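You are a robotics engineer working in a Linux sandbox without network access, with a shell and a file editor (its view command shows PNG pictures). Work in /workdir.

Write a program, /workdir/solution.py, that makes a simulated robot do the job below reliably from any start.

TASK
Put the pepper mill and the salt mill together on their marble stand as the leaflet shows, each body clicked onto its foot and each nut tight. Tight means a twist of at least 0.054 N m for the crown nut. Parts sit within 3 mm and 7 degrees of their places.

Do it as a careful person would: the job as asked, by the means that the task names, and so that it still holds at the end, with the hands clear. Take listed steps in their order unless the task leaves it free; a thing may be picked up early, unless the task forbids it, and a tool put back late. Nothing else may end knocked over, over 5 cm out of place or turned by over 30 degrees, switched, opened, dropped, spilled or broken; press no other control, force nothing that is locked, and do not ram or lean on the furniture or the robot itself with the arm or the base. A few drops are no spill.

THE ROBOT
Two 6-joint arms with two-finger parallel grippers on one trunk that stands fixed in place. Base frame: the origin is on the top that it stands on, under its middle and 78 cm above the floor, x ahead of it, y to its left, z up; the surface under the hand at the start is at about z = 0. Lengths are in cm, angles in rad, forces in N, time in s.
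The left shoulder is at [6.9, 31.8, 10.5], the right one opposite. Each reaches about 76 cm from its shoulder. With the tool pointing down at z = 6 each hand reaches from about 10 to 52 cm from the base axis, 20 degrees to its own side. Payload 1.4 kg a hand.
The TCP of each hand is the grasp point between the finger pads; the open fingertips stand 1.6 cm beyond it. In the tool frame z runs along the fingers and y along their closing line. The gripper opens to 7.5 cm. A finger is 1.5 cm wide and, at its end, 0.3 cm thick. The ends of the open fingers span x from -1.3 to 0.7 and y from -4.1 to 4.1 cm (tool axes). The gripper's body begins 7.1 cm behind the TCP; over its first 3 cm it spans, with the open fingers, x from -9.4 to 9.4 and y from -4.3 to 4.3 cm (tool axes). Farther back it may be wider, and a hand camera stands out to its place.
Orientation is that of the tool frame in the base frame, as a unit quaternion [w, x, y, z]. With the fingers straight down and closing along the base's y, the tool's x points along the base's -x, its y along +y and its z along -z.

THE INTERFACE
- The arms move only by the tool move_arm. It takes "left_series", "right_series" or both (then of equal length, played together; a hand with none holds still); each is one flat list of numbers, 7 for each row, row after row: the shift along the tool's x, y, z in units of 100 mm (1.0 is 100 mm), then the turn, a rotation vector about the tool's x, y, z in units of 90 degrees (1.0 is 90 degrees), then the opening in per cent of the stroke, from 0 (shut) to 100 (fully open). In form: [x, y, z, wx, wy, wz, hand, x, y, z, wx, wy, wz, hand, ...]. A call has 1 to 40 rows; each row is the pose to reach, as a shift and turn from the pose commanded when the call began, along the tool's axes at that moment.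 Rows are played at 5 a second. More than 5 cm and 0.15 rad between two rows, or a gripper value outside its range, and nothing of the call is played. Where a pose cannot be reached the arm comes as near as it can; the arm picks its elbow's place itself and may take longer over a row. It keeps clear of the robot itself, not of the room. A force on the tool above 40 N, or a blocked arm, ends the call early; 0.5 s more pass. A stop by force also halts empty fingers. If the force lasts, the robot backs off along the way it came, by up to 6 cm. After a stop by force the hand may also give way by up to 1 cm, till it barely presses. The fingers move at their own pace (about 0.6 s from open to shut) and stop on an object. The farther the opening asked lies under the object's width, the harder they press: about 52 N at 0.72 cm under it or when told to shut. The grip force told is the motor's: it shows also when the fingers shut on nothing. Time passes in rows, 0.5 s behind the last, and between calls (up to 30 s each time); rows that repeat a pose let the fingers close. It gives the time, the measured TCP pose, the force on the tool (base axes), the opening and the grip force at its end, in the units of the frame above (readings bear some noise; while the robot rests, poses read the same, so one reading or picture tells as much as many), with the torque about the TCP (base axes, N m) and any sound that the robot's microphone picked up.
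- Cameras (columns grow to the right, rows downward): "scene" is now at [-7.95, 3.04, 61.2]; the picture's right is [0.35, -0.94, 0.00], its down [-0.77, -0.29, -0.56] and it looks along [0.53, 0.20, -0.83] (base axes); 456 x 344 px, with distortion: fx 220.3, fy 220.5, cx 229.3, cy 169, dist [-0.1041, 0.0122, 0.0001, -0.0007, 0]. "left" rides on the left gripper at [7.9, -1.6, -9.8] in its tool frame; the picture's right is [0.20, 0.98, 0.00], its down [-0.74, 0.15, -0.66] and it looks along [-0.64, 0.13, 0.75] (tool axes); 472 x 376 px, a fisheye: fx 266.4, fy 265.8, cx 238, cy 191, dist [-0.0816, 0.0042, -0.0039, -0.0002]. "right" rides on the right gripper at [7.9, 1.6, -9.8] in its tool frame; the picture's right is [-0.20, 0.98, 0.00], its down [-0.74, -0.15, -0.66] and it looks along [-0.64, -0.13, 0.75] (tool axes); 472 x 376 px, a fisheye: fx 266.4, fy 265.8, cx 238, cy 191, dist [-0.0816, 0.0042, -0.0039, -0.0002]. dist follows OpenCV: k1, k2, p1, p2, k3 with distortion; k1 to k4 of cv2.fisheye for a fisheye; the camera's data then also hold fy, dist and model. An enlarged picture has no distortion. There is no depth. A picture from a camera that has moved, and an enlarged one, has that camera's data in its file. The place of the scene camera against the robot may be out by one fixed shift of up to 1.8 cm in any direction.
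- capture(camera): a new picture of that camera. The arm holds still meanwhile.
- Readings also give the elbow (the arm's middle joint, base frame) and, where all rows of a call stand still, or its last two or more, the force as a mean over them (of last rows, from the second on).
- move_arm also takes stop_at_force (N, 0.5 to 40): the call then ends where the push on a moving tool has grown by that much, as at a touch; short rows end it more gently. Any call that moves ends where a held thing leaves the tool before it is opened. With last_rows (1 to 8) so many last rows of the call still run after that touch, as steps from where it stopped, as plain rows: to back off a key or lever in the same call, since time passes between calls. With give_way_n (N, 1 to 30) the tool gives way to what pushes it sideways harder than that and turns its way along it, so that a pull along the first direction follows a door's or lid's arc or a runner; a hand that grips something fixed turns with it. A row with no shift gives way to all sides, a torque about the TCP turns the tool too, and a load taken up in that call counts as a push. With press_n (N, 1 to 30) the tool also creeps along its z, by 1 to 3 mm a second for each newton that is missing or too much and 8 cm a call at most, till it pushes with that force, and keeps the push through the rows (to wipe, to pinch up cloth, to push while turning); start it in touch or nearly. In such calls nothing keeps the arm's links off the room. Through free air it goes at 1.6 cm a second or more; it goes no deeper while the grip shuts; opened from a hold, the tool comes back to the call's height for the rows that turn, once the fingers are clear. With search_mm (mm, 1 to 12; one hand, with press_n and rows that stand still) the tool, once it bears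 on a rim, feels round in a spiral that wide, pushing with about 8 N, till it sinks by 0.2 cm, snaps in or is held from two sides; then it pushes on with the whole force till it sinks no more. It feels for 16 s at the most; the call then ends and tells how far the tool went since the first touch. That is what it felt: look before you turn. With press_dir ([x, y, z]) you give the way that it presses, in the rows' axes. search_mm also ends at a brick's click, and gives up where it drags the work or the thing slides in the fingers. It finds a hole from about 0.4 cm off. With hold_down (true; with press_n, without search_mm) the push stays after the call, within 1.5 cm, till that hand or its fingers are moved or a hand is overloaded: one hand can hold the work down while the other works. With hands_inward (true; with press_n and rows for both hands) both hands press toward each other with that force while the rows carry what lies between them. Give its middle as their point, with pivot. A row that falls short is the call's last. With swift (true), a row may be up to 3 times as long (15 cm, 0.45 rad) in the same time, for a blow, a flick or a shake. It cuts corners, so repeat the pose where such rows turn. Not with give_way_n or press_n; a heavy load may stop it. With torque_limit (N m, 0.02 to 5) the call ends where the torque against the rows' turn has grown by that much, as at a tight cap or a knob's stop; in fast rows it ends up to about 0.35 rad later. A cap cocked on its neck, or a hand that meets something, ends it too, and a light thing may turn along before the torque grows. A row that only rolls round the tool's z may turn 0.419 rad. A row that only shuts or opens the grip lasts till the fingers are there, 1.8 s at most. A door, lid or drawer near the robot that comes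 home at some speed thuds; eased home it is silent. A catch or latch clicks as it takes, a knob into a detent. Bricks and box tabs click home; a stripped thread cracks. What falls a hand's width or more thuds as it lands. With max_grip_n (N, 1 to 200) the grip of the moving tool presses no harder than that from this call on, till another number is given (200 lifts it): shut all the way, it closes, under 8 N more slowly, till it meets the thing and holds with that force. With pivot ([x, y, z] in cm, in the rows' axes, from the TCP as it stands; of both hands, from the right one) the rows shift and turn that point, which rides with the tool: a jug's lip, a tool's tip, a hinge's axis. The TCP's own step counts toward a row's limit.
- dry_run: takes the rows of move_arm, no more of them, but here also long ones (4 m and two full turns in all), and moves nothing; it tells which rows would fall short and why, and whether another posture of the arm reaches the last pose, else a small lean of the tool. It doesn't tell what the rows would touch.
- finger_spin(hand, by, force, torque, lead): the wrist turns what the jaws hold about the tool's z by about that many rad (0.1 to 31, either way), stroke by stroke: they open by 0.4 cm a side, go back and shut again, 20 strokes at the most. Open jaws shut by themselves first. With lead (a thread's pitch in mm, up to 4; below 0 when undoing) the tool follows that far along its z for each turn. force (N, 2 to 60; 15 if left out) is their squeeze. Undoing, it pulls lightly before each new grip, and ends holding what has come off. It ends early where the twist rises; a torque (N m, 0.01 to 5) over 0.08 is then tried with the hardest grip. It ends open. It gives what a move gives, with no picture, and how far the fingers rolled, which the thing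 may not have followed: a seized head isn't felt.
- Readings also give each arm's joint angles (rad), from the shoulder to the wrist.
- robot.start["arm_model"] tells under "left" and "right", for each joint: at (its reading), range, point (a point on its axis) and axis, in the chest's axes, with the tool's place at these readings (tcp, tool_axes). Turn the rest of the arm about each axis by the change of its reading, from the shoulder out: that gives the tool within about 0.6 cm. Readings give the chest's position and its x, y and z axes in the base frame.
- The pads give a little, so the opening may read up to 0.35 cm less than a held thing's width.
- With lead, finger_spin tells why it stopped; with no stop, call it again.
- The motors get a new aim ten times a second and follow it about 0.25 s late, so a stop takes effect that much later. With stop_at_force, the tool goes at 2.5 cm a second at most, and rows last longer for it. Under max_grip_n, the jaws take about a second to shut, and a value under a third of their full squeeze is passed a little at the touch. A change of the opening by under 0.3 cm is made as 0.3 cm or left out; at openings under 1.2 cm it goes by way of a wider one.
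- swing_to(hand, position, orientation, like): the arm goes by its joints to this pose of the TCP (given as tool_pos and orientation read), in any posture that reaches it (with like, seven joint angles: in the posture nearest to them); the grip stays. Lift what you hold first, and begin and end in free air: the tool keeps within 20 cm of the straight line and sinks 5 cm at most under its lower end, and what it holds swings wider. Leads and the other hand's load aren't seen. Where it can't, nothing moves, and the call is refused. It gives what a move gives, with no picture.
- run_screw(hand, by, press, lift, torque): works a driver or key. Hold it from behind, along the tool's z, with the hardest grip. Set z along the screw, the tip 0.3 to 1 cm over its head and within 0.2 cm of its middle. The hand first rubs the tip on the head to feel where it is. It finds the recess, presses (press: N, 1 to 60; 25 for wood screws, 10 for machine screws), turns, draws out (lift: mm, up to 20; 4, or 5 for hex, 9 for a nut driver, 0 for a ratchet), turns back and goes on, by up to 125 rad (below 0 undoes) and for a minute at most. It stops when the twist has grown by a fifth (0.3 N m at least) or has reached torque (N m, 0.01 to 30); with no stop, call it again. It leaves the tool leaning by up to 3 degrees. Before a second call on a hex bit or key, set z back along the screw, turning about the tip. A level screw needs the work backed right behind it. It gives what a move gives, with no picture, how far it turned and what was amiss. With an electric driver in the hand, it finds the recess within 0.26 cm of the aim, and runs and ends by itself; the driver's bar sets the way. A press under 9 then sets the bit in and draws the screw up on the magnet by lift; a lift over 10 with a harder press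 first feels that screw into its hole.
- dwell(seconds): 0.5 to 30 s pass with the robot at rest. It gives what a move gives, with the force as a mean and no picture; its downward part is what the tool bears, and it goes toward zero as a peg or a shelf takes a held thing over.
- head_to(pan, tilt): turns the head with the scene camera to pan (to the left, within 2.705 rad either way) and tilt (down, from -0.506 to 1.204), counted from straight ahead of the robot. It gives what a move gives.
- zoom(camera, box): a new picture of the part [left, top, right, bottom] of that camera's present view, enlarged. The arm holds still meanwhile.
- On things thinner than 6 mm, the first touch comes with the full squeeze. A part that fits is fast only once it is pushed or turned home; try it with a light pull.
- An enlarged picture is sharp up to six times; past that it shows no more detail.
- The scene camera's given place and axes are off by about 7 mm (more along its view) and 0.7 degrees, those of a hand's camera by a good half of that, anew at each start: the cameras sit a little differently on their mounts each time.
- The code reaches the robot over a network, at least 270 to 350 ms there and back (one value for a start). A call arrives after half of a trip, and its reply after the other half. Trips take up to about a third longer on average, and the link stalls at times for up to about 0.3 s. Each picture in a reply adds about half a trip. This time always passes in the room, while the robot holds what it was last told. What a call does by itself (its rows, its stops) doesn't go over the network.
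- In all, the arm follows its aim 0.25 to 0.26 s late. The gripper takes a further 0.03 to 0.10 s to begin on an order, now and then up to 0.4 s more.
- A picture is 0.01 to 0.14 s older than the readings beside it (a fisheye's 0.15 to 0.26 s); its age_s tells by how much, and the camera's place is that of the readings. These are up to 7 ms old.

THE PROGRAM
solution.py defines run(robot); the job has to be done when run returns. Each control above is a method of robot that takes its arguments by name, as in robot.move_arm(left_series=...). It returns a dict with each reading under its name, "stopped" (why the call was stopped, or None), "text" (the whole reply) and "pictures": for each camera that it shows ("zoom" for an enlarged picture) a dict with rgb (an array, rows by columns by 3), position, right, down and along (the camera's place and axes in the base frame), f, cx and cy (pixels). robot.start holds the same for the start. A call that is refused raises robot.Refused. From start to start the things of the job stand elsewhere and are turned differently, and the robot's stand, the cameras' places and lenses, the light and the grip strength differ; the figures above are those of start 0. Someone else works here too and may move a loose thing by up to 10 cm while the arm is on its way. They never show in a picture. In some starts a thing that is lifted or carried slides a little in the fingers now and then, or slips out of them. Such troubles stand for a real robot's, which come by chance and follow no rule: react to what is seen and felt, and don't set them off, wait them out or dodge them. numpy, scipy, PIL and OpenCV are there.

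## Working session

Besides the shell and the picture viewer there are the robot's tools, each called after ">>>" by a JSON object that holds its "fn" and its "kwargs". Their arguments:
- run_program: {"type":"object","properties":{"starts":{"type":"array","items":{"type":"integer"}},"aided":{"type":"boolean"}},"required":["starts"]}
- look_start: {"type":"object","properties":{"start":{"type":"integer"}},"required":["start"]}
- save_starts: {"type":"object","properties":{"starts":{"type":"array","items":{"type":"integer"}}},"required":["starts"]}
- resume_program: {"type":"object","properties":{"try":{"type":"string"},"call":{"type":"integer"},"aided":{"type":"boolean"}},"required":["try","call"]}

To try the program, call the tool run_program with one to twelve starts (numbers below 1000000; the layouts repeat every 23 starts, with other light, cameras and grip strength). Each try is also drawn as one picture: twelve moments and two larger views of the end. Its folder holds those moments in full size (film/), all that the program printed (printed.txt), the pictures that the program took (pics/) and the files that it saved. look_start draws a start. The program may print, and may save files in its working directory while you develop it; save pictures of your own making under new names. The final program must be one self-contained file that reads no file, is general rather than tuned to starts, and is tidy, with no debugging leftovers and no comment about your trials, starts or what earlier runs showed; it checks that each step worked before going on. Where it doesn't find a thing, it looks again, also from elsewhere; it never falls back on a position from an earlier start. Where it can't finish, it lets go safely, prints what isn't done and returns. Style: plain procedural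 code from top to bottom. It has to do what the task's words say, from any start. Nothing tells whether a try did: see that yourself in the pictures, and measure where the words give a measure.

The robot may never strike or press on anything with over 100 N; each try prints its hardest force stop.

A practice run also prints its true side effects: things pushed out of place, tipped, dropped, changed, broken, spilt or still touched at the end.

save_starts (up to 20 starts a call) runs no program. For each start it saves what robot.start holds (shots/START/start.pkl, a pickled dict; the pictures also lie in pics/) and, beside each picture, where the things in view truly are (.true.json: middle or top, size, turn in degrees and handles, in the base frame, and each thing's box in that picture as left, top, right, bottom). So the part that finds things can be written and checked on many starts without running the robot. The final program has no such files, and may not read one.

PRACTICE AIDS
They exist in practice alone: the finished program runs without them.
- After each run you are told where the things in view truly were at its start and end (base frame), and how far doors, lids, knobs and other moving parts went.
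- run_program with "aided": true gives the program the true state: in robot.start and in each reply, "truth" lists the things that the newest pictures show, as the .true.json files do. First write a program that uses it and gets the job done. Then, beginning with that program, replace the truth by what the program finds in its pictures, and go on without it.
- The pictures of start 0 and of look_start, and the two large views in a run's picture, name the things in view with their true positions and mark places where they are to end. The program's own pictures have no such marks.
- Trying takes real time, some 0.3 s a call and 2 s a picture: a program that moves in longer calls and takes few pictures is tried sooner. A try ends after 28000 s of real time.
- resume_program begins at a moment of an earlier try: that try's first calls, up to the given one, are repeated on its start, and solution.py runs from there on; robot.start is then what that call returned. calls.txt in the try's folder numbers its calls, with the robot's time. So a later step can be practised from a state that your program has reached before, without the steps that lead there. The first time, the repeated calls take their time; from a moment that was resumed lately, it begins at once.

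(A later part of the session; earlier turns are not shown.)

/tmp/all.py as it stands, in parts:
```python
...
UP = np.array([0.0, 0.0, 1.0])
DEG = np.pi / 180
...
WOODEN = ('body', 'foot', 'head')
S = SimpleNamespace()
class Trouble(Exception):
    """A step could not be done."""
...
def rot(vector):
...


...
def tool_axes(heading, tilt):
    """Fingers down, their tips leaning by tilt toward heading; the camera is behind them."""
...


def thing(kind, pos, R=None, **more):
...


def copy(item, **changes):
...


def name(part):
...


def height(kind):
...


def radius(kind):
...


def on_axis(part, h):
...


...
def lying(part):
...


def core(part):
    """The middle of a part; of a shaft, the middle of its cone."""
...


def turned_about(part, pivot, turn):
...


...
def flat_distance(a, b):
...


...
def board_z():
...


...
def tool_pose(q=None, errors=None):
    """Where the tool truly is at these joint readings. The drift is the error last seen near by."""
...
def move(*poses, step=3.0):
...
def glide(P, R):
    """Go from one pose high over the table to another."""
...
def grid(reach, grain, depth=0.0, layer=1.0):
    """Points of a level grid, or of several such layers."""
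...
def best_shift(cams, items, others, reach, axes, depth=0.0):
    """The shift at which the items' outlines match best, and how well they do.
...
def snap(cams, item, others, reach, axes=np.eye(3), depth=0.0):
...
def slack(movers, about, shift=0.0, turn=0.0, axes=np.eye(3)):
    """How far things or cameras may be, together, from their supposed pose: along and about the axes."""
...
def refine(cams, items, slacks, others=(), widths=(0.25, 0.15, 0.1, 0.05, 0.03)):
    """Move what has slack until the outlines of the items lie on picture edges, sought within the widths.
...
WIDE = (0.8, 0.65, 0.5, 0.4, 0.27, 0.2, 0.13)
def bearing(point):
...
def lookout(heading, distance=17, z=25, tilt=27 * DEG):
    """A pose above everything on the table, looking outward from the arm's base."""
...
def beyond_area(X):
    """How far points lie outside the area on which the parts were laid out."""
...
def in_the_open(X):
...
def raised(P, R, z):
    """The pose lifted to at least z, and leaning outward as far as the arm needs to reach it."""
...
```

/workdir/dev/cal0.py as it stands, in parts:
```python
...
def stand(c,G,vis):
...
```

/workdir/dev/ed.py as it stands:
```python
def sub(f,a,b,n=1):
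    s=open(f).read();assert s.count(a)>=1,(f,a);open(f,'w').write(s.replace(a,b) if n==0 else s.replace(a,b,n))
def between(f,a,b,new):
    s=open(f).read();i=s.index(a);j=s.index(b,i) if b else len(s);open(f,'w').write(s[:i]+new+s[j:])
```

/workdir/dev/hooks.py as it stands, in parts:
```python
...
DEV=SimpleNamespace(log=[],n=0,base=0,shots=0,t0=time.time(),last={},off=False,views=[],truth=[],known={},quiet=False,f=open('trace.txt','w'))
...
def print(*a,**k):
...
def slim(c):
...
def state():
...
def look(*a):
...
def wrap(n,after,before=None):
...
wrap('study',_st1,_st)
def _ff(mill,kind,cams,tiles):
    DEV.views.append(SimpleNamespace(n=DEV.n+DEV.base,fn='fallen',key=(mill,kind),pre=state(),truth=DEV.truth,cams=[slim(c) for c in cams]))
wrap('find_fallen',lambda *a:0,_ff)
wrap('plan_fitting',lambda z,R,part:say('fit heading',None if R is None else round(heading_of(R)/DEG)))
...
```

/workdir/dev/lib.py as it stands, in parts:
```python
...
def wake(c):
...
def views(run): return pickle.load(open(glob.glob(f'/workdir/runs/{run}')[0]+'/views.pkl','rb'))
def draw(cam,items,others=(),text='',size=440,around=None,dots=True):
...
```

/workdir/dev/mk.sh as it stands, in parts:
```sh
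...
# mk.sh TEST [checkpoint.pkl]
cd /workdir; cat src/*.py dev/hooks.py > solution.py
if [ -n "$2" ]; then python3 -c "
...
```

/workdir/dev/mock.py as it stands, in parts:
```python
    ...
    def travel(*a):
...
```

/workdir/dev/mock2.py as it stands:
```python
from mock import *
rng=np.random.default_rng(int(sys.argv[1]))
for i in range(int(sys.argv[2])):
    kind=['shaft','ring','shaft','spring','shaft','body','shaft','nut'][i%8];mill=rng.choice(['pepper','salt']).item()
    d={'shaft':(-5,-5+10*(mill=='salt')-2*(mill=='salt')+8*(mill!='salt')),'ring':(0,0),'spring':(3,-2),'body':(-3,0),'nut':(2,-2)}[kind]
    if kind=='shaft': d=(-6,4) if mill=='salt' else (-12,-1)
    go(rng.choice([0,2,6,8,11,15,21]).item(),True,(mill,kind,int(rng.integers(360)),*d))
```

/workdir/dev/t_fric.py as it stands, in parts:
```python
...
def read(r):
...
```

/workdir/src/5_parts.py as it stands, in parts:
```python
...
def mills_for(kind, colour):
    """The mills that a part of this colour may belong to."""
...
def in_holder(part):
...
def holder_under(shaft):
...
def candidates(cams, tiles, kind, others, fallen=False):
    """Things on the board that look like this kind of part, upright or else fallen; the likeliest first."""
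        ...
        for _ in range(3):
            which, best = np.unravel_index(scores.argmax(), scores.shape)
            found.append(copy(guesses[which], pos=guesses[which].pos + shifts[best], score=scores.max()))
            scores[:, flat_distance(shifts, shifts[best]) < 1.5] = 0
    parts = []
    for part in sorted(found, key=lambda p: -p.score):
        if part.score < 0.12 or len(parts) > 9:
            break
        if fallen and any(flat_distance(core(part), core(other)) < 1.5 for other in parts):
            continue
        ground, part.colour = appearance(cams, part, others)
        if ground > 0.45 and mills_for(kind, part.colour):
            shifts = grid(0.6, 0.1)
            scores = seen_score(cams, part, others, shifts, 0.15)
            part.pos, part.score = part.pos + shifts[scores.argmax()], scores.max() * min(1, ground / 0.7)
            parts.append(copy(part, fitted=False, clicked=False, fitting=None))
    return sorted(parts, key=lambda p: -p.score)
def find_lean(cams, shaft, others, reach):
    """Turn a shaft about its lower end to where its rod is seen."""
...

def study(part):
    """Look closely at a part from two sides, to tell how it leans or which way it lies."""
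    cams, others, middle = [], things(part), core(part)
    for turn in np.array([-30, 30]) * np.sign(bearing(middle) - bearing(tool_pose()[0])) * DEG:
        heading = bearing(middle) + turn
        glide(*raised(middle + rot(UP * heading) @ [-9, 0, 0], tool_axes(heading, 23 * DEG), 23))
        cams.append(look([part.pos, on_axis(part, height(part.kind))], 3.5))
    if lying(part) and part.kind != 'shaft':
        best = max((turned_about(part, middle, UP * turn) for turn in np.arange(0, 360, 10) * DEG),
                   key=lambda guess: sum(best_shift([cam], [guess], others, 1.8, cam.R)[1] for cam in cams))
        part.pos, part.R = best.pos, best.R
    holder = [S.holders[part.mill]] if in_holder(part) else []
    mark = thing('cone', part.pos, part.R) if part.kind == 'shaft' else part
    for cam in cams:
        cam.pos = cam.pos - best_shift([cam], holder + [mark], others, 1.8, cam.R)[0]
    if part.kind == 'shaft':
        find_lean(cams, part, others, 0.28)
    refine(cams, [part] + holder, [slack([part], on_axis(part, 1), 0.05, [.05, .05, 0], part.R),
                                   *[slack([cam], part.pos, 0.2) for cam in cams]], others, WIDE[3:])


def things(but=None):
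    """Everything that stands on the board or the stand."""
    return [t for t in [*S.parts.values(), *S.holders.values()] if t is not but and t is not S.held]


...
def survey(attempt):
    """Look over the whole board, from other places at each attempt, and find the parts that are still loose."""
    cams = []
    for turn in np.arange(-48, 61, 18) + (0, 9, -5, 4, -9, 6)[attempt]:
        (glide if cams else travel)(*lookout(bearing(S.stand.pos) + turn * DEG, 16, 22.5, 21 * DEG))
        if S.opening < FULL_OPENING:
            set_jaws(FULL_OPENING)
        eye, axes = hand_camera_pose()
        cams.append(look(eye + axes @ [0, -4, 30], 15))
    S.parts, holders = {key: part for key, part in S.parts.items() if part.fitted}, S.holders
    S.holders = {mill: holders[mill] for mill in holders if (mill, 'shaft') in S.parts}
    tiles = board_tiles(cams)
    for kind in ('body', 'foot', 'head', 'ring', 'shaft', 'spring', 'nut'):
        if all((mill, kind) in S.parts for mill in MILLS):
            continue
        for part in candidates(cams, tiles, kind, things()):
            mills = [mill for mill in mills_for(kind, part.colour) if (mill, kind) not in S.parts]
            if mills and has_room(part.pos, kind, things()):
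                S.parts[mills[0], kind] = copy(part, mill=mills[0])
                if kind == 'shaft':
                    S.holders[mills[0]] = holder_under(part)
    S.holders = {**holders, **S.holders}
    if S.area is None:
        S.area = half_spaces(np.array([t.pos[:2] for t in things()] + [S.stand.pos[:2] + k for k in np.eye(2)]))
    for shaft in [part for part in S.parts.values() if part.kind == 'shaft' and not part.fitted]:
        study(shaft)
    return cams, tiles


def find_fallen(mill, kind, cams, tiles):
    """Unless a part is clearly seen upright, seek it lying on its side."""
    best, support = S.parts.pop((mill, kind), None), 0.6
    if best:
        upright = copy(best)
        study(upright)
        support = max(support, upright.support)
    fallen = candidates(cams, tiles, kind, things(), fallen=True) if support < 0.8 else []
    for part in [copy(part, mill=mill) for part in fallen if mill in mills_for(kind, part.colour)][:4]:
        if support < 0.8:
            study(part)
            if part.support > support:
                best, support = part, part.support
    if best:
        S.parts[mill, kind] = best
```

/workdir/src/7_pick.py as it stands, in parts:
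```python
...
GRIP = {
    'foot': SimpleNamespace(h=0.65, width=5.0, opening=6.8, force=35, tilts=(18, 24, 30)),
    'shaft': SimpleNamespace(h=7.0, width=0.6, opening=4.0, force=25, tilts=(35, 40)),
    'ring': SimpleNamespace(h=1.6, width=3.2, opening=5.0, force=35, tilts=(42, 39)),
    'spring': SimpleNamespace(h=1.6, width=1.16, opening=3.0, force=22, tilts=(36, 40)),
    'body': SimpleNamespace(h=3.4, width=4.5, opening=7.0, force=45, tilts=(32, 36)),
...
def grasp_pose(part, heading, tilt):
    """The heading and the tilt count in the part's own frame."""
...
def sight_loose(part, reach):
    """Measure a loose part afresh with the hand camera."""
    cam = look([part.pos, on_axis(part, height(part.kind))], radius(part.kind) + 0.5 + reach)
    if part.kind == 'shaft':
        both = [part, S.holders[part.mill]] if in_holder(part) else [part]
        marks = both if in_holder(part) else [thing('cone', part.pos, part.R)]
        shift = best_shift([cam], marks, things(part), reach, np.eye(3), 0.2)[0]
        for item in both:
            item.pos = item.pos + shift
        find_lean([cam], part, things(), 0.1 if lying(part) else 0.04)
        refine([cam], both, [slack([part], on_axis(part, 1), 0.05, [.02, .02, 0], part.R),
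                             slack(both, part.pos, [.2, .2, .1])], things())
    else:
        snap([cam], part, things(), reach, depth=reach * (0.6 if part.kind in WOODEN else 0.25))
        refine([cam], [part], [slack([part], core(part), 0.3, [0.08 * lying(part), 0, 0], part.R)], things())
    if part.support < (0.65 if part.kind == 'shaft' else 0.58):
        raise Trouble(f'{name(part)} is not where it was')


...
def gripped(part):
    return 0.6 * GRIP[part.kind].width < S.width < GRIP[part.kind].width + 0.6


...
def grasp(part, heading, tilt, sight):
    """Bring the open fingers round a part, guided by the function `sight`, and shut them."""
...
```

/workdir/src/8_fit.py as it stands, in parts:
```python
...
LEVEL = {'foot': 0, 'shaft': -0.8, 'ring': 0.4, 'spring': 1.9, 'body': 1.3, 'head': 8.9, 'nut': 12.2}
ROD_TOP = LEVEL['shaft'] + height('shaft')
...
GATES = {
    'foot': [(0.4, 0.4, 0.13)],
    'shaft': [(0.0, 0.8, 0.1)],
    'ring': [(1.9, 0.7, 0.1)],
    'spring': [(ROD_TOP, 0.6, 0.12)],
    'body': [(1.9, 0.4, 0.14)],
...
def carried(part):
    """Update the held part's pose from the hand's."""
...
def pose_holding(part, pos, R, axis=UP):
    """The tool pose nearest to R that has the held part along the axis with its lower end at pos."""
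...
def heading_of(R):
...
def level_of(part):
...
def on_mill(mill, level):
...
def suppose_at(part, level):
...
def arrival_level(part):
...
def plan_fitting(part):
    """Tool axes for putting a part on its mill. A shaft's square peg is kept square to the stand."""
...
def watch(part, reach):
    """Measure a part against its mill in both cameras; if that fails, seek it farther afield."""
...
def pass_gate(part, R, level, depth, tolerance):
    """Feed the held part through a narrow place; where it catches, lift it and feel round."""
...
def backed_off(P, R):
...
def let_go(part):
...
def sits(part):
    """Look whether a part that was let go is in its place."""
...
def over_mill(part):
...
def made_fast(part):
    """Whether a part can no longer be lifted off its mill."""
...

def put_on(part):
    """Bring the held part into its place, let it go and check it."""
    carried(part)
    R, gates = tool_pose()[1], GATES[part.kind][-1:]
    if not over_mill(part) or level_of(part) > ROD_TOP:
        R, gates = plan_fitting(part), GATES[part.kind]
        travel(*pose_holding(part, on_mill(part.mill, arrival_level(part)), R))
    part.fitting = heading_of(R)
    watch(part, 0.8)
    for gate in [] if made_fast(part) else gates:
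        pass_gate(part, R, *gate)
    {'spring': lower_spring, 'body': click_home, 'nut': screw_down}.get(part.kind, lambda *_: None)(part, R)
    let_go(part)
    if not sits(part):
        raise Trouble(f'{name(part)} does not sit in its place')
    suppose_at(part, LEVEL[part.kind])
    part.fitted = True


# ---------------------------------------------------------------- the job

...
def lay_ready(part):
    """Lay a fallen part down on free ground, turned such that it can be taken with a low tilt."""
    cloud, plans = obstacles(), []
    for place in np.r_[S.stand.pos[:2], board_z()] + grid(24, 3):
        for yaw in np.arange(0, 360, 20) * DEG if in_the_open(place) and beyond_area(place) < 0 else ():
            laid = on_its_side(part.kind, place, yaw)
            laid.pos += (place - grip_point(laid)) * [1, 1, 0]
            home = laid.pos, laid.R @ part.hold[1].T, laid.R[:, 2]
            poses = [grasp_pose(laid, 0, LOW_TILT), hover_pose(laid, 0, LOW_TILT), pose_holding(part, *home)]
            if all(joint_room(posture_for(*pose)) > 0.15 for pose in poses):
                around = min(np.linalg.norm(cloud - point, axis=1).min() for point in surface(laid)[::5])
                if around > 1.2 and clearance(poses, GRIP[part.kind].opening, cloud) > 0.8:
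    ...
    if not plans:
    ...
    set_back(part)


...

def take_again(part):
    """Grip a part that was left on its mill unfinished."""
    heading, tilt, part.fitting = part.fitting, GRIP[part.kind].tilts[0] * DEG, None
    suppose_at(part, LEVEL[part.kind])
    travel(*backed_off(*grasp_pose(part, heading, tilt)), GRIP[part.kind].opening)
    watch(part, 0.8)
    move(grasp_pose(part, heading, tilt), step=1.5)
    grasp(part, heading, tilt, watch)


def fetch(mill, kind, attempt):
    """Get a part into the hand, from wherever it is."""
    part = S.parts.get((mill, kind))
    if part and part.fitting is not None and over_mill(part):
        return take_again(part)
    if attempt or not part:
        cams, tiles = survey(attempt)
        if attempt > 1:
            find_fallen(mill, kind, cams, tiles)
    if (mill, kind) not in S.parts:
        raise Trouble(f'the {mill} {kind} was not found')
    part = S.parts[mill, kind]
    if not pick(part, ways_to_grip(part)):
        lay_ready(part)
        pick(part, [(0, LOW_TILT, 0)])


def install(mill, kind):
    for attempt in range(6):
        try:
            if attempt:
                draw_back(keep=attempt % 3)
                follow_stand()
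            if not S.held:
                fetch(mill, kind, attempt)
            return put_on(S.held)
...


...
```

```bash
cd /workdir/dev; export OMP_NUM_THREADS=1; SZ=330 python3 see.py 4 3 027_start54:248,250,287,289 027_start59:478,512,566,568 027_start71:490,492 027_start65:471,513
```

```text
(no output)
```

View /workdir/dev/a.png

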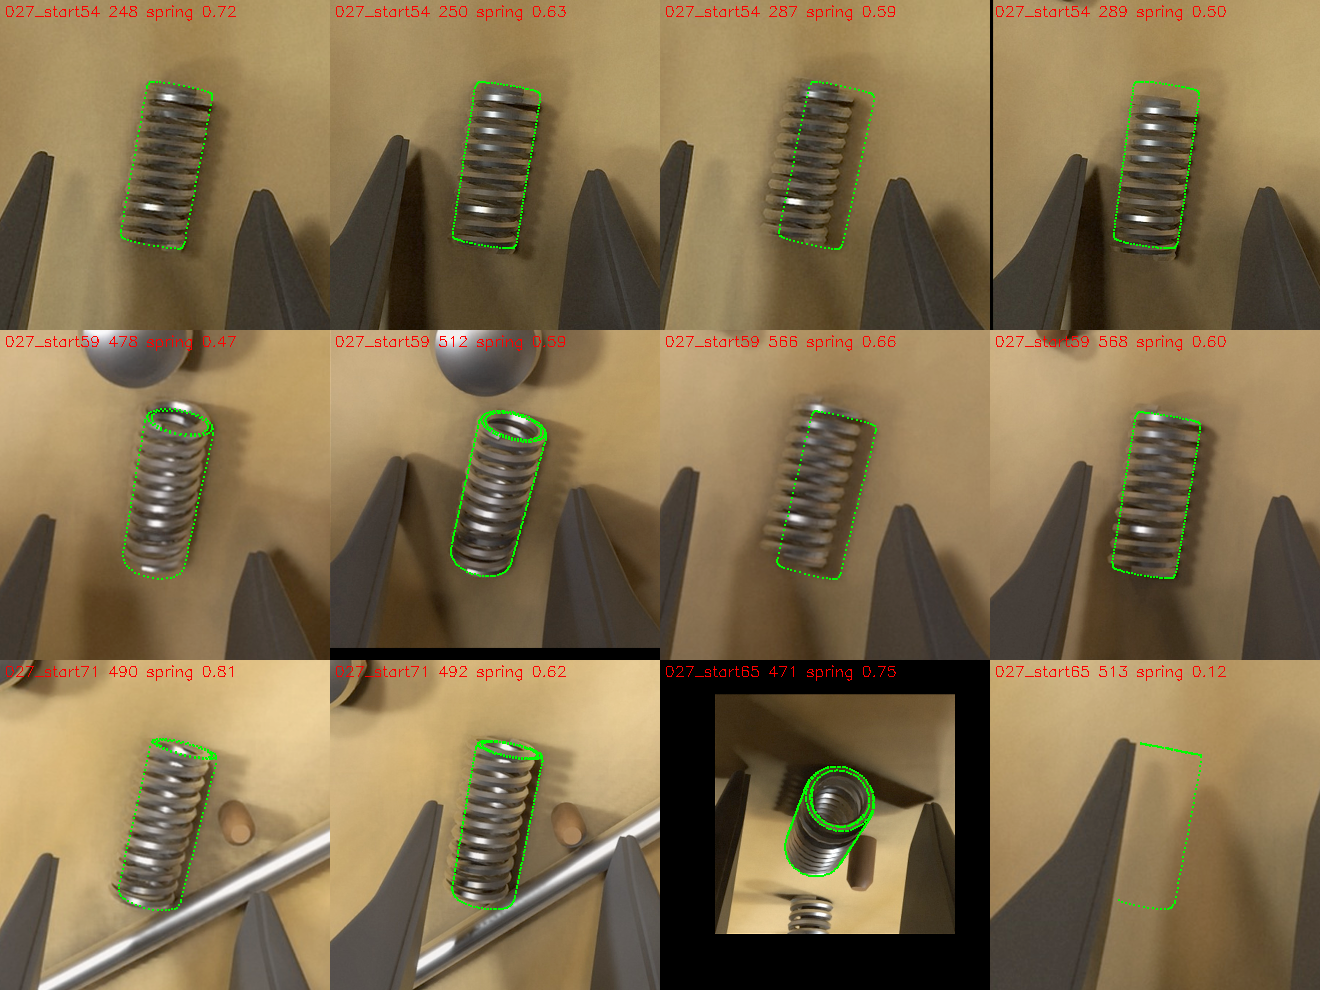

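```bash
cd /workdir; python3 - <<'E'
exec(open('dev/ed.py').read())
f='src/5_parts.py'
sub(f,"""        if fallen and any(flat_distance(core(part), core(other)) < 1.5 for other in parts):""","""        if any(flat_distance(core(part), core(other)) < 1.5 for other in parts):""")
between(f,'def study(part):','def things(','''def board_view(heading):
    """A pose from which the hand camera sees the board down to its near edge."""
    return lookout(heading, 16, 22.5, 21 * DEG)


def study(part):
    """Look closely at what seems to be a part from two sides, and tell how it leans or which way it lies."""
    cams, middle = [], core(part)
    others = [t for t in things(part) if flat_distance(t.pos, part.pos) > 1]
    for turn in np.array([-30, 30]) * np.sign(bearing(middle) - bearing(tool_pose()[0])) * DEG:
        heading = bearing(middle) + turn
        if flat_distance(middle, S.arm.points[0]) > 21:
            glide(*raised(middle + rot(UP * heading) @ [-9, 0, 0], tool_axes(heading, 23 * DEG), 23))
        else:
            glide(*board_view(bearing(middle) - turn / 2))
        cams.append(look([part.pos, on_axis(part, height(part.kind))], 3.5))
    if lying(part) and part.kind != 'shaft':
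        best = max((turned_about(part, middle, UP * turn) for turn in np.arange(0, 360, 10) * DEG),
                   key=lambda guess: sum(best_shift([cam], [guess], others, 1.8, cam.R)[1] for cam in cams))
        part.pos, part.R = best.pos, best.R
    holder = [holder_under(part)] if in_holder(part) else []
    mark = thing('cone', part.pos, part.R) if part.kind == 'shaft' else part
    for cam in cams:
        cam.pos = cam.pos - best_shift([cam], holder + [mark], others, 1.8, cam.R)[0]
    if part.kind == 'shaft':
        find_lean(cams, part, others, 0.28)
    askew = np.array([.05, .05, 0]) * (part.kind == 'shaft' or lying(part))
    refine(cams, [part] + holder, [slack([part], on_axis(part, 1), 0.05, askew, part.R),
                                   *[slack([cam], part.pos, 0.2) for cam in cams]], others, WIDE[3:])


''')
sub(f,"""+ (0, 9, -5, 4, -9, 6)[attempt]:
        (glide if cams else travel)(*lookout(bearing(S.stand.pos) + turn * DEG, 16, 22.5, 21 * DEG))""","""+ (0, 9, -5, 4, -9, 6, -3, -7)[attempt]:
        (glide if cams else travel)(*board_view(bearing(S.stand.pos) + turn * DEG))""")
between(f,'def find_fallen(',None,'''def suspects(mill, kind, chosen, cams, tiles):
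    """What may be a part: what the survey has chosen, then other upright things, then fallen ones."""
    yield from chosen
    for fallen in (False,) if kind in ('foot', 'head') else (False, True):
        found = candidates(cams, tiles, kind, things() + ([] if fallen else chosen), fallen)
        yield from [copy(part, mill=mill) for part in found if mill in mills_for(kind, part.colour)][:2 + 2 * fallen]


def single_out(mill, kind, attempt):
    """Survey the board anew and study the suspects till one is clearly the part. Every other time, upright is favoured."""
    cams, tiles = survey(attempt)
    chosen, studied = [S.parts.pop((mill, kind))] if (mill, kind) in S.parts else [], []
    for part in suspects(mill, kind, chosen, cams, tiles):
        study(part)
        studied.append(part)
        if part.support > 0.87:
            break
    for part in sorted(studied, key=lambda p: 0.1 * (attempt % 2) * lying(p) - p.support)[:1]:
        if part.support > 0.5:
            S.parts[mill, kind] = part
            if in_holder(part):
                S.holders[mill] = holder_under(part)
''')
f='src/7_pick.py'
sub(f,"""    return 0.6 * GRIP[part.kind].width < S.width < GRIP[part.kind].width + 0.6""","""    \"\"\"Whether the jaws have stopped on the part; their pads give a little.\"\"\"
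    width = GRIP[part.kind].width
    return abs(S.width + 0.1 - width) < 0.2 + 0.18 * width""")
sub(f,"""    else:
        snap([cam], part, things(), reach, depth=reach * (0.6 if part.kind in WOODEN else 0.25))
        refine([cam], [part], [slack([part], core(part), 0.3, [0.08 * lying(part), 0, 0], part.R)], things())
    if part.support < (0.65 if part.kind == 'shaft' else 0.58):""","""    elif lying(part):
        snap([cam], part, things(), reach)
        refine([cam], [part], [slack([part], core(part), [.3, .3, .05 * radius(part.kind)], [0, 0, .08])], things())
    else:
        snap([cam], part, things(), reach, depth=reach * (0.6 if part.kind in WOODEN else 0.25))
        refine([cam], [part], [slack([part], core(part), 0.3)], things())
    if part.support < (0.45 if lying(part) else 0.65 if part.kind == 'shaft' else 0.58):""")
f='src/8_fit.py'
sub(f,"""    if attempt or not part:
        cams, tiles = survey(attempt)
        if attempt > 1:
            find_fallen(mill, kind, cams, tiles)
""","""    if attempt:
        single_out(mill, kind, attempt)
    elif not part:
        survey(attempt)
""")
sub(f,"for attempt in range(6):\n        try:","for attempt in range(8):\n        try:")
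E
cd dev; export OMP_NUM_THREADS=1; cat > ev_ly.py <<'E'
from lib import *
ims=[]
for run in ('54','59','65','71','58','57','72','67','73','61'):
  for v in views('027_start'+run):
    if v.fn!='sight_loose': continue
    vars(S).update(pickle.loads(v.pre));part=S.parts[v.key]
    if not lying(part) or part.kind=='shaft': continue
    cam=wake(v.cams[0]);globals()['look']=lambda *a:cam
    old=pickle.loads(v.post)['parts'][v.key]
    part.pos[2]+=board_z()+radius(part.kind)+float(sys.argv[1])-core(part)[2]
    try: sight_loose(part,max(v.reach,1))
    except Trouble: pass
    ts=np.r_[np.round((S.stand.pos[:2]-[39.5,30.2])/5)*5+[39.5,30.2],5.6]
    T=[t for t in v.truth if part.kind in t['name'] and 'size' in t]
    E=lambda p:min(((core(p)-S.stand.pos)@S.stand.R+ts-t['centre'] for t in T),key=np.linalg.norm)
    print(run,v.n,part.kind,'old',E(old),round(old.support,2),'new',E(part),round(part.support,2))
    if part.kind=='spring': ims.append(draw(cam,[part],[],f'{run} {v.n} {part.support:.2f}',220,(core(part),2.6)))
montage(ims,7)
E
python3 ev_ly.py 0.1
```

```text
Traceback (most recent call last):
  File "/workdir/dev/ev_ly.py", line 11, in <module>
    try: sight_loose(part,max(v.reach,1))
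         ~~~~~~~~~~~^^^^^^^^^^^^^^^^^^^^^
  File "src", line 1349, in sight_loose
  File "src", line 437, in look
AttributeError: 'types.SimpleNamespace' object has no attribute 'robot'
```

View /workdir/dev/a.png

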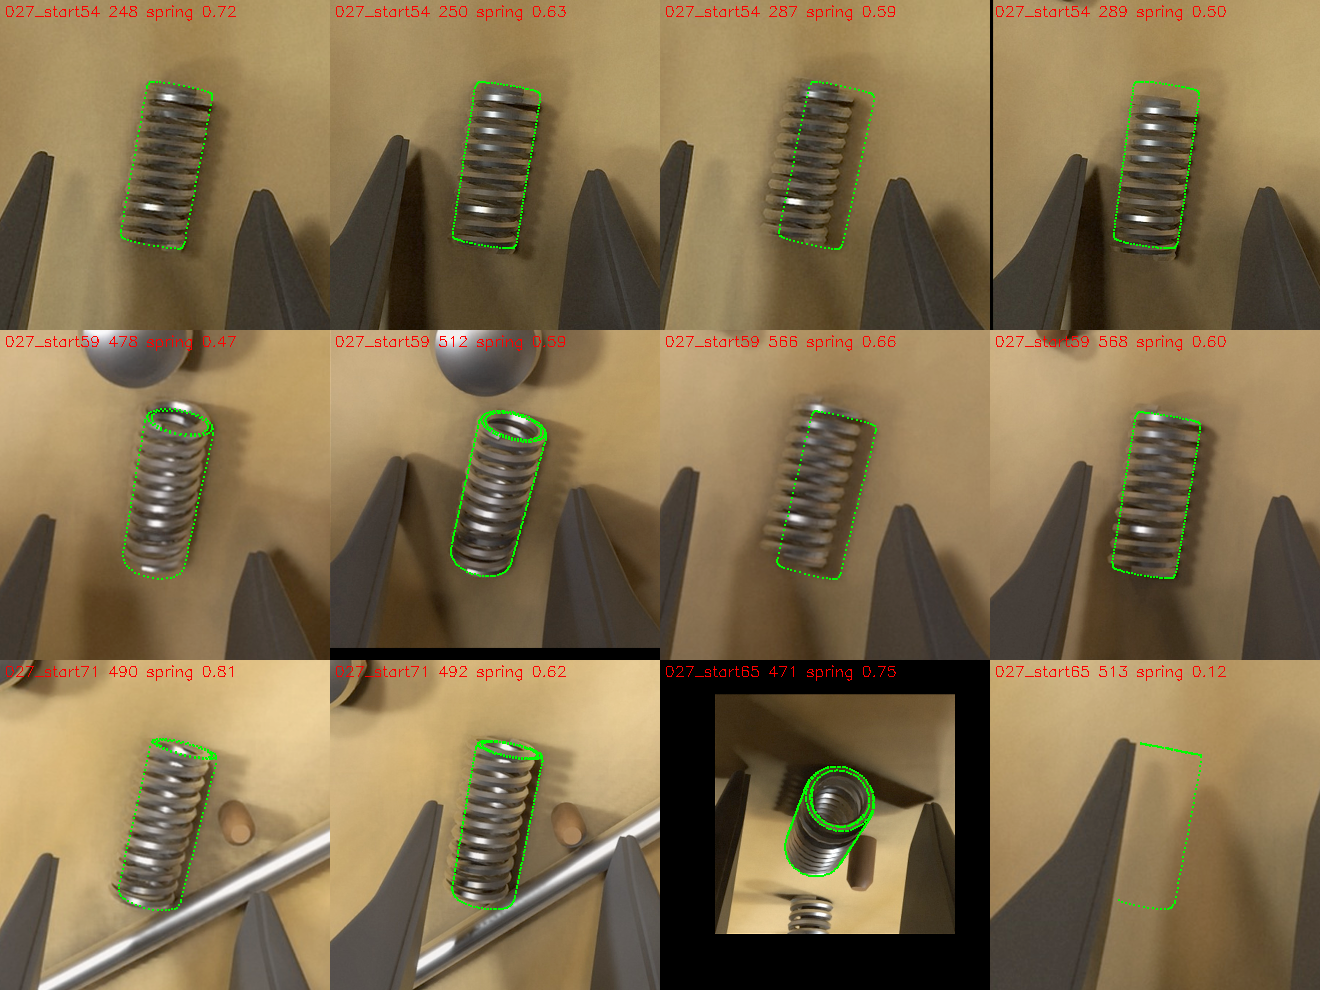

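```bash
cd /workdir/dev; export OMP_NUM_THREADS=1; sed -i "s/^from lib import \*/from lib import *\nimport lib/; s/globals()\['look'\]=/lib.look=/" ev_ly.py; python3 ev_ly.py 0.1
```

```text
54 160 ring old [ 0.17 -0.18  0.29] 0.99 new [ 0.17 -0.18  0.25] 0.99
54 162 ring old [ 0.02 -0.31  0.33] 1.0 new [ 0.02 -0.31  0.31] 0.98
54 248 spring old [ 0.19 -0.03 -0.18] 0.72 new [ 0.14 -0.04  0.09] 0.66
54 250 spring old [ 0.16  0.06 -0.4 ] 0.63 new [0.07 0.04 0.09] 0.58
54 252 spring old [ 0.22  0.05 -0.47] 0.63 new [0.12 0.02 0.09] 0.61
54 254 spring old [ 0.21  0.03 -0.51] 0.63 new [ 0.11 -0.    0.09] 0.61
54 287 spring old [ 0.47 -0.15  0.18] 0.59 new [ 0.16 -0.05  0.09] 0.58
54 289 spring old [0.19 0.17 0.15] 0.5 new [ 0.13 -0.05  0.09] 0.61
54 321 spring old [ 0.19 -0.05 -0.18] 0.73 new [ 0.23 -0.06  0.09] 0.55
54 323 spring old [ 0.26  0.13 -0.31] 0.58 new [0.21 0.15 0.09] 0.49
54 355 spring old [ 0.2  -0.04 -0.15] 0.7 new [ 0.15 -0.05  0.09] 0.59
54 357 spring old [ 0.14  0.05 -0.32] 0.62 new [0.08 0.04 0.09] 0.61
54 359 spring old [ 0.23  0.25 -0.31] 0.49 new [0.11 0.05 0.09] 0.6
54 520 nut old [-0.19  0.21  0.28] 0.92 new [-0.13  0.15  0.05] 0.8
54 522 nut old [-0.15  0.26  0.33] 0.89 new [-0.07  0.14  0.05] 0.66
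54 530 nut old [-0.09  0.01  0.59] 0.87 new [-0.03 -0.04  0.14] 0.67
54 532 nut old [-0.01  0.04  0.3 ] 0.85 new [0.02 0.03 0.15] 0.87
59 478 spring old [ 0.22  0.04 -0.22] 0.47 new [0.14 0.14 0.09] 0.57
59 510 spring old [0.07 0.23 0.02] 0.66 new [-0.12  0.59  0.09] 0.44
59 512 spring old [0.09 0.28 0.05] 0.59 new [0.08 0.29 0.09] 0.62
59 522 spring old [ 0.12  0.1  -0.21] 0.57 new [ 0.36 -0.01  0.09] 0.7
59 566 spring old [ 0.52 -0.09 -0.26] 0.66 new [ 0.27 -0.08  0.09] 0.43
59 568 spring old [ 0.28  0.03 -0.5 ] 0.6 new [ 0.18 -0.05  0.09] 0.5
59 570 spring old [ 0.2   0.12 -0.55] 0.57 new [0.08 0.01 0.09] 0.56
59 602 spring old [0.11 0.27 0.09] 0.62 new [0.12 0.33 0.09] 0.59
59 604 spring old [0.08 0.31 0.17] 0.65 new [0.09 0.28 0.1 ] 0.66
59 614 spring old [ 0.41 -0.05  0.19] 0.58 new [ 0.43 -0.05  0.09] 0.59
59 616 spring old [0.21 0.2  0.22] 0.61 new [0.23 0.21 0.09] 0.57
59 618 spring old [0.48 0.01 0.  ] 0.54 new [0.2  0.18 0.09] 0.57
59 775 nut old [0.14 0.15 0.03] 0.66 new [0.14 0.15 0.04] 0.68
59 777 nut old [ 0.15  0.26 -0.03] 0.72 new [0.14 0.26 0.03] 0.74
59 779 nut old [0.07 0.2  0.05] 0.67 new [0.14 0.24 0.04] 0.68
65 469 spring old [-0.04 -0.28  0.16] 0.88 new [-0.05 -0.18  0.1 ] 0.88
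65 471 spring old [ 0.06 -0.57  0.18] 0.75 new [ 0.02 -0.18  0.11] 0.69
65 513 spring old [ 2.51  6.94 -0.03] 0.12 new [2.49 6.95 0.09] 0.12
71 490 spring old [ 0.18  0.17 -0.09] 0.81 new [0.15 0.19 0.09] 0.77
71 492 spring old [0.09 0.25 0.11] 0.62 new [ 0.36 -0.34  0.09] 0.56
71 494 spring old [0.05 0.3  0.23] 0.61 new [0.07 0.29 0.09] 0.63
71 496 spring old [0.   0.25 0.18] 0.61 new [0.03 0.22 0.09] 0.64
71 566 spring old [0.11 0.28 0.2 ] 0.64 new [0.12 0.3  0.09] 0.65
71 568 spring old [ 0.02  0.16 -0.02] 0.53 new [0.01 0.19 0.09] 0.52
71 795 nut old [-0.3  -0.34  0.14] 0.57 new [-0.3  -0.34  0.14] 0.6
58 429 nut old [0.26 0.09 0.04] 0.59 new [0.26 0.1  0.04] 0.61
58 431 nut old [0.19 0.34 0.09] 0.48 new [0.2  0.34 0.04] 0.52
58 463 nut old [-0.    0.37  0.36] 0.84 new [0.35 0.16 0.04] 0.62
58 465 nut old [-0.21  0.44  0.31] 0.78 new [0.1  0.33 0.03] 0.56
58 474 nut old [-0.13  0.29  0.19] 0.82 new [-0.13  0.29  0.04] 0.82
58 476 nut old [-0.06  0.25  0.2 ] 0.75 new [0.26 0.29 0.04] 0.45
57 407 ring old [-0.3  -0.03  0.23] 0.84 new [-0.06 -0.19  0.11] 0.77
57 409 ring old [-0.16 -0.08  0.3 ] 0.73 new [-0.16 -0.08  0.3 ] 0.73
57 418 ring old [-0.06 -0.31  0.12] 0.8 new [-0.04 -0.3   0.18] 0.81
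57 420 ring old [ 0.16 -0.1   0.5 ] 0.89 new [ 0.07 -0.07  0.17] 0.81
57 422 ring old [ 0.18 -0.19  0.51] 0.94 new [ 0.14 -0.2   0.22] 0.62
72 166 ring old [ 0.14 -0.18  0.16] 0.94 new [ 0.14 -0.17  0.13] 0.93
72 168 ring old [ 0.08 -0.24  0.2 ] 0.87 new [ 0.09 -0.23  0.19] 0.87
72 176 ring old [ 0.26 -0.08  0.35] 0.97 new [ 0.25 -0.09  0.13] 0.86
72 178 ring old [ 0.3  -0.14  0.34] 0.94 new [ 0.28 -0.15  0.22] 0.83
67 162 ring old [0.17 0.06 0.2 ] 0.84 new [0.19 0.07 0.12] 0.89
67 164 ring old [0.15 0.18 0.42] 0.95 new [0.11 0.14 0.1 ] 0.78
73 452 body old [ 0.03 -0.15  0.12] 0.77 new [-0.1  -0.06  0.17] 0.79
73 454 body old [-0.02  0.23  0.1 ] 0.85 new [-0.02  0.23  0.1 ] 0.87
73 456 body old [-0.03  0.26  0.09] 0.8 new [-0.03  0.26  0.1 ] 0.81
73 458 body old [-0.03  0.25  0.1 ] 0.85 new [0.05 0.3  0.19] 0.6
73 470 body old [ 0.   -0.12  0.3 ] 0.95 new [ 0.01 -0.15  0.14] 0.81
73 472 body old [ 0.1  -0.25  0.31] 0.94 new [ 0.1  -0.28  0.22] 0.89
73 524 body old [ 0.11 -0.17  0.32] 0.91 new [ 0.13 -0.22  0.11] 0.81
73 526 body old [ 0.15 -0.26  0.35] 0.95 new [ 0.15 -0.32  0.16] 0.89
61 507 body old [-0.04 -0.07 -0.11] 0.85 new [-0.02 -0.14 -0.01] 0.86
61 509 body old [-0.05 -0.02 -0.1 ] 0.74 new [-0.03 -0.1  -0.  ] 0.7
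61 519 body old [-0.24  0.07  0.24] 0.95 new [-0.24  0.07  0.19] 0.96
61 521 body old [-0.16  0.03  0.25] 0.87 new [-0.15  0.04  0.21] 0.87
```

View /workdir/dev/a.png

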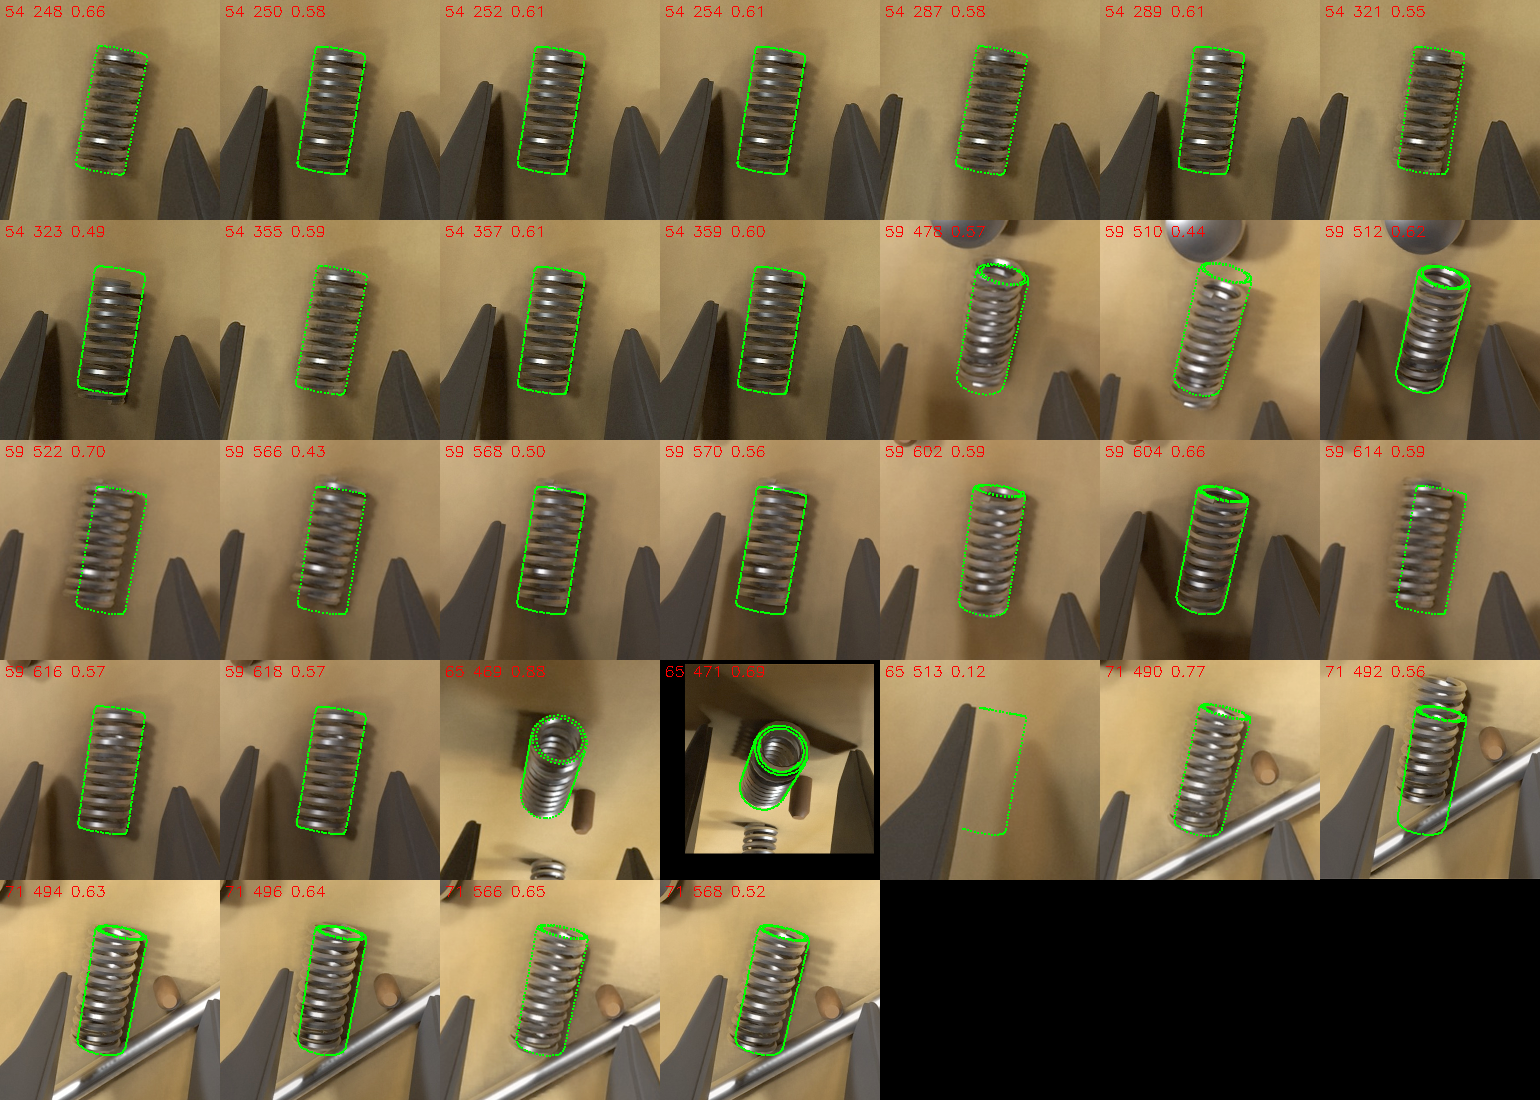

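```bash
cd /workdir; python3 - <<'E'
exec(open('dev/ed.py').read())
f='src/7_pick.py'
between(f,"    elif lying(part):\n        snap","        raise Trouble(f'{name(part)} is not where","""    else:
        # A fallen spring's ragged outline does not tell its distance, so it is kept on the board.
        rise = np.array([1, 1, not (part.kind == 'spring' and lying(part))])
        snap([cam], part, things(), reach, depth=reach * rise[2] * (0.6 if part.kind in WOODEN else 0.25))
        refine([cam], [part], [slack([part], core(part), 0.3 * rise, 0.08 * lying(part) * UP)], things())
    if part.support < (0.65 if part.kind == 'shaft' else 0.4 if lying(part) else 0.58):
""")
f='src/8_fit.py'
between(f,"def put_on(part):","# ---------------------------------------------------------------- the job",'''def take_again(part):
    """Grip a part that was left on its mill unfinished."""
    heading, tilt, part.fitting = part.fitting, GRIP[part.kind].tilts[0] * DEG, None
    suppose_at(part, LEVEL[part.kind])
    travel(*backed_off(*grasp_pose(part, heading, tilt)), GRIP[part.kind].opening)
    watch(part, 0.8)
    move(grasp_pose(part, heading, tilt), step=1.5)
    grasp(part, heading, tilt, watch)


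def put_on(part):
    """Bring the held part into its place, let it go and check it."""
    carried(part)
    arrived = over_mill(part) and level_of(part) < ROD_TOP
    R = tool_pose()[1] if arrived else plan_fitting(part)
    part.fitting = heading_of(R)
    if not arrived:
        travel(*pose_holding(part, on_mill(part.mill, arrival_level(part)), R))
    watch(part, 0.8)
    for gate in [] if made_fast(part) else GATES[part.kind][-arrived:]:
        pass_gate(part, R, *gate)
    if part.kind == 'body' and R[2, 2] > -np.cos(50 * DEG):
        # With the hand this flat, the wrist is too soft to push the body home.
        let_go(part)
        take_again(part)
        return put_on(part)
    {'spring': lower_spring, 'body': click_home, 'nut': screw_down}.get(part.kind, lambda *_: None)(part, R)
    let_go(part)
    if not sits(part):
        raise Trouble(f'{name(part)} does not sit in its place')
    suppose_at(part, LEVEL[part.kind])
    part.fitted = True


''')
s=open(f).read();i=s.rindex('def take_again(part):');j=s.index('def fetch(');open(f,'w').write(s[:i]+s[j:])
sub(f,"    for place in np.r_[S.stand.pos[:2], board_z()] + grid(24, 3):\n        for yaw in np.arange(0, 360, 20) * DEG if in_the_open(place) and beyond_area(place) < 0 else ():",
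"    places = np.r_[S.stand.pos[:2], board_z()] + grid(24, 3)\n    for place in places[in_the_open(places) & (beyond_area(places) < 0) & (flat_distance(places, S.arm.points[0]) > 23)]:\n        for yaw in np.arange(0, 360, 20) * DEG:")
sub('dev/hooks.py',"""def _ff(mill,kind,cams,tiles):
    DEV.views.append(SimpleNamespace(n=DEV.n+DEV.base,fn='fallen',key=(mill,kind),pre=state(),truth=DEV.truth,cams=[slim(c) for c in cams]))
wrap('find_fallen',lambda *a:0,_ff)""","""def _ff(mill,kind,chosen,cams,tiles):
    DEV.views.append(SimpleNamespace(n=DEV.n+DEV.base,fn='fallen',key=(mill,kind),pre=state(),truth=DEV.truth,cams=[slim(c) for c in cams]))
wrap('suspects',lambda *a:0,_ff)""")
E
cat src/*.py > /tmp/f.py; python3 dev/lint.py /tmp/f.py; cd dev; export OMP_NUM_THREADS=1; (timeout 500 python3 ev_survey.py '026_*' > /tmp/e1.txt 2>&1 & timeout 500 python3 mock2.py 3 16 > /tmp/e2.txt 2>&1; wait); cat /tmp/e1.txt; cut -c1-250 /tmp/e2.txt
```

```text
undefined say screw_down
unused ['run']
long 1143 123
long 1804 121
026_start55 |bod *36 *27 -15 -14 |foo *45 *38 hea33 hea28 |hea *48 *43 -32 *25 |rin *47 *37 sha29 sha23 |sha *37 *28 -20 -16 |spr *46 *43 -28 -26 |nut *45 *44 -30 spr29
026_start57 |bod *39 *34 |foo *43 *42 -29 *21 |hea *43 *35 *34 *32 |rin *58 *43 sha25 -24 |sha *36 *29 -16 nut13 |spr *44 *38 -29 |nut *45 *45 spr29 -26
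026_start58 |bod *42 *37 *23 -12 |foo *42 *41 -32 hea25 |hea *43 *37 *36 *23 |rin *63 *42 sha30 sha25 |sha *37 *32 -16 -14 |spr *39 *32 -21 |nut *39 *39 -30 -29
026_start59 |bod *39 *35 -16 -9 |foo *44 *43 -26 -25 |hea *41 *40 *33 *26 |rin *53 *50 -29 sha27 |sha *31 *30 -19 -19 |spr *47 *46 -33 -28 |nut *49 *42 -29 spr28
026_start61 |bod *50 *31 *21 -13 |foo *46 *44 -31 hea24 |hea *44 *38 *36 *31 |rin *48 *45 -28 sha22 |sha *29 *26 -22 -21 |spr *42 *37 -25 |nut *45 *43 -29 spr28
026_start62 |bod *36 *31 -14 |foo *49 *42 -26 hea25 |hea *40 *39 *32 *32 |rin *65 *41 sha25 sha25 |sha *35 *35 -20 *19 |spr *33 *30 -26 |nut *34 *34 -34 spr25
026_start65 |bod *44 *30 -10 -10 |foo *45 *41 -31 *22 |hea *48 *32 *23 |rin *53 *47 sha24 sha21 |sha *33 *31 -17 *17 |spr *43 *34 -18 -18 |nut *40 *39 spr27 spr23
026_start67 |bod *49 *34 *20 -13 |foo *44 *41 -30 *21 |hea *53 *34 *34 *31 |rin *49 *49 sha30 sha21 |sha *40 *31 -15 -15 |spr *47 *38 nut20 -20 |nut *50 *29 spr26 spr20
026_start71 |bod *40 *30 -17 *12 |foo *46 *43 -30 hea26 |hea *42 *41 *37 *30 |rin *56 *45 sha29 *25 |sha *42 *41 -23 -17 |spr *44 *42 -21 -20 |nut *43 *42 -31 spr29
026_start72 |bod *39 *30 -13 |foo *46 *43 -26 hea24 |hea *44 *40 *35 *32 |rin *44 *43 sha24 sha22 |sha *34 *32 -16 -16 |spr *40 *39 -24 -24 |nut *42 *41 spr27 spr26
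026_start73 |bod *41 *36 -14 |foo *47 *45 -29 hea25 |hea *41 *41 -25 |rin *52 *50 sha27 sha25 |sha *39 *35 -21 -20 |spr *45 *44 *26 -26 |nut *50 *49 spr31 spr30
0 ('salt', 'shaft', 64, -6, 4) z23  sshaft   turn  180 tilt -105 gap 0.7 z23 z11 LAID [-6.7 -7.5] yaw -140 13s  sshaft   turn    0 tilt 58 gap 1.0 z13 | fit    1 room 0.47 gap 2.4 z21
2 ('pepper', 'ring', 288, 0, 0) z22  pring    turn  180 tilt -65 gap 2.7 z23 z12 LAID [-7.5  8.5] yaw 160 11s  pring    turn    0 tilt 58 gap 1.3 z12 | fit  -11 room 0.39 gap 1.5 z26
11 ('salt', 'shaft', 14, -6, 4) z22  sshaft   turn    0 tilt 125 gap 0.3 z23 TROUBLE there is no free ground for the salt shaft
6 ('pepper', 'spring', 155, 3, -2) z23  pspring  turn  180 tilt -55 gap 1.5 z23 z13 LAID [-8.7 13.6] yaw -100 11s  pspring  turn    0 tilt 58 gap 1.5 z9 | fit  -30 room 0.51 gap 2.8 z25
8 ('salt', 'shaft', 95, -6, 4) z23 TROUBLE there is no room to grip the salt shaft
11 ('pepper', 'body', 264, -3, 0) z22  pbody    turn  180 tilt -75 gap 2.9 z23 z12 LAID [-3.4 15.8] yaw 140 10s  pbody    turn    0 tilt 58 gap 1.7 z15 | fit  -20 room 0.34 gap 3.8 z27 z29
0 ('pepper', 'shaft', 162, -12, -1) z23  pshaft   turn  180 tilt -55 gap 0.7 z23 z13 LAID [-7.8 -6.9] yaw 100 12s  pshaft   turn    0 tilt 58 gap 1.0 z10 | fit   -2 room 0.44 gap 5.0 z21
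21 ('pepper', 'nut', 186, 2, -2) z22  pnut     turn  180 tilt -105 gap 1.6 z23 z10 LAID [-8.9 24.4] yaw -100 8s  pnut     turn    0 tilt 58 gap 1.8 z10 | fit  -30 room 0.36 gap 4.4 z24 ft 57 ft -57
8 ('pepper', 'shaft', 239, -12, -1) z23  pshaft   turn    0 tilt 95 gap 2.4 z23 z10 LAID [-7.8 21.9] yaw -100 11s  pshaft   turn    0 tilt 58 gap 0.9 z12 | fit    1 room 0.48 gap 5.1 z21
2 ('salt', 'ring', 265, 0, 0) z22  sring    turn    0 tilt 58 gap 2.3 z23 | fit  -19 room 0.27 gap 1.5 z25
21 ('salt', 'shaft', 283, -6, 4) z22  sshaft   turn    0 tilt 125 gap 1.0 z23 TROUBLE there is no free ground for the salt shaft
6 ('pepper', 'spring', 233, 3, -2) z23  pspring  turn  180 tilt -75 gap 2.5 z23 z11 LAID [-8.7 13.6] yaw -100 11s  pspring  turn    0 tilt 58 gap 1.5 z10 | fit  -30 room 0.51 gap 2.8 z25
11 ('salt', 'shaft', 312, -6, 4) z22 TROUBLE there is no room to grip the salt shaft
21 ('pepper', 'body', 0, -3, 0) z22  pbody    turn    0 tilt 125 gap 2.3 z23 z24 LAID [-9.4 -6.8] yaw -140 5s  pbody    turn    0 tilt 58 gap 3.2 z14 | fit  -30 room 0.29 gap 3.7 z27 z29
21 ('pepper', 'shaft', 339, -12, -1) z22 TROUBLE there is no room to grip the pepper shaft
0 ('pepper', 'nut', 113, 2, -2) z23  pnut     turn    0 tilt 115 gap 0.6 z23 z11 LAID [-12.3  24.3] yaw -40 8s  pnut     turn    0 tilt 58 gap 1.8 z12 | fit  -21 room 0.58 gap 4.8 z25 ft 57 ft -57
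```

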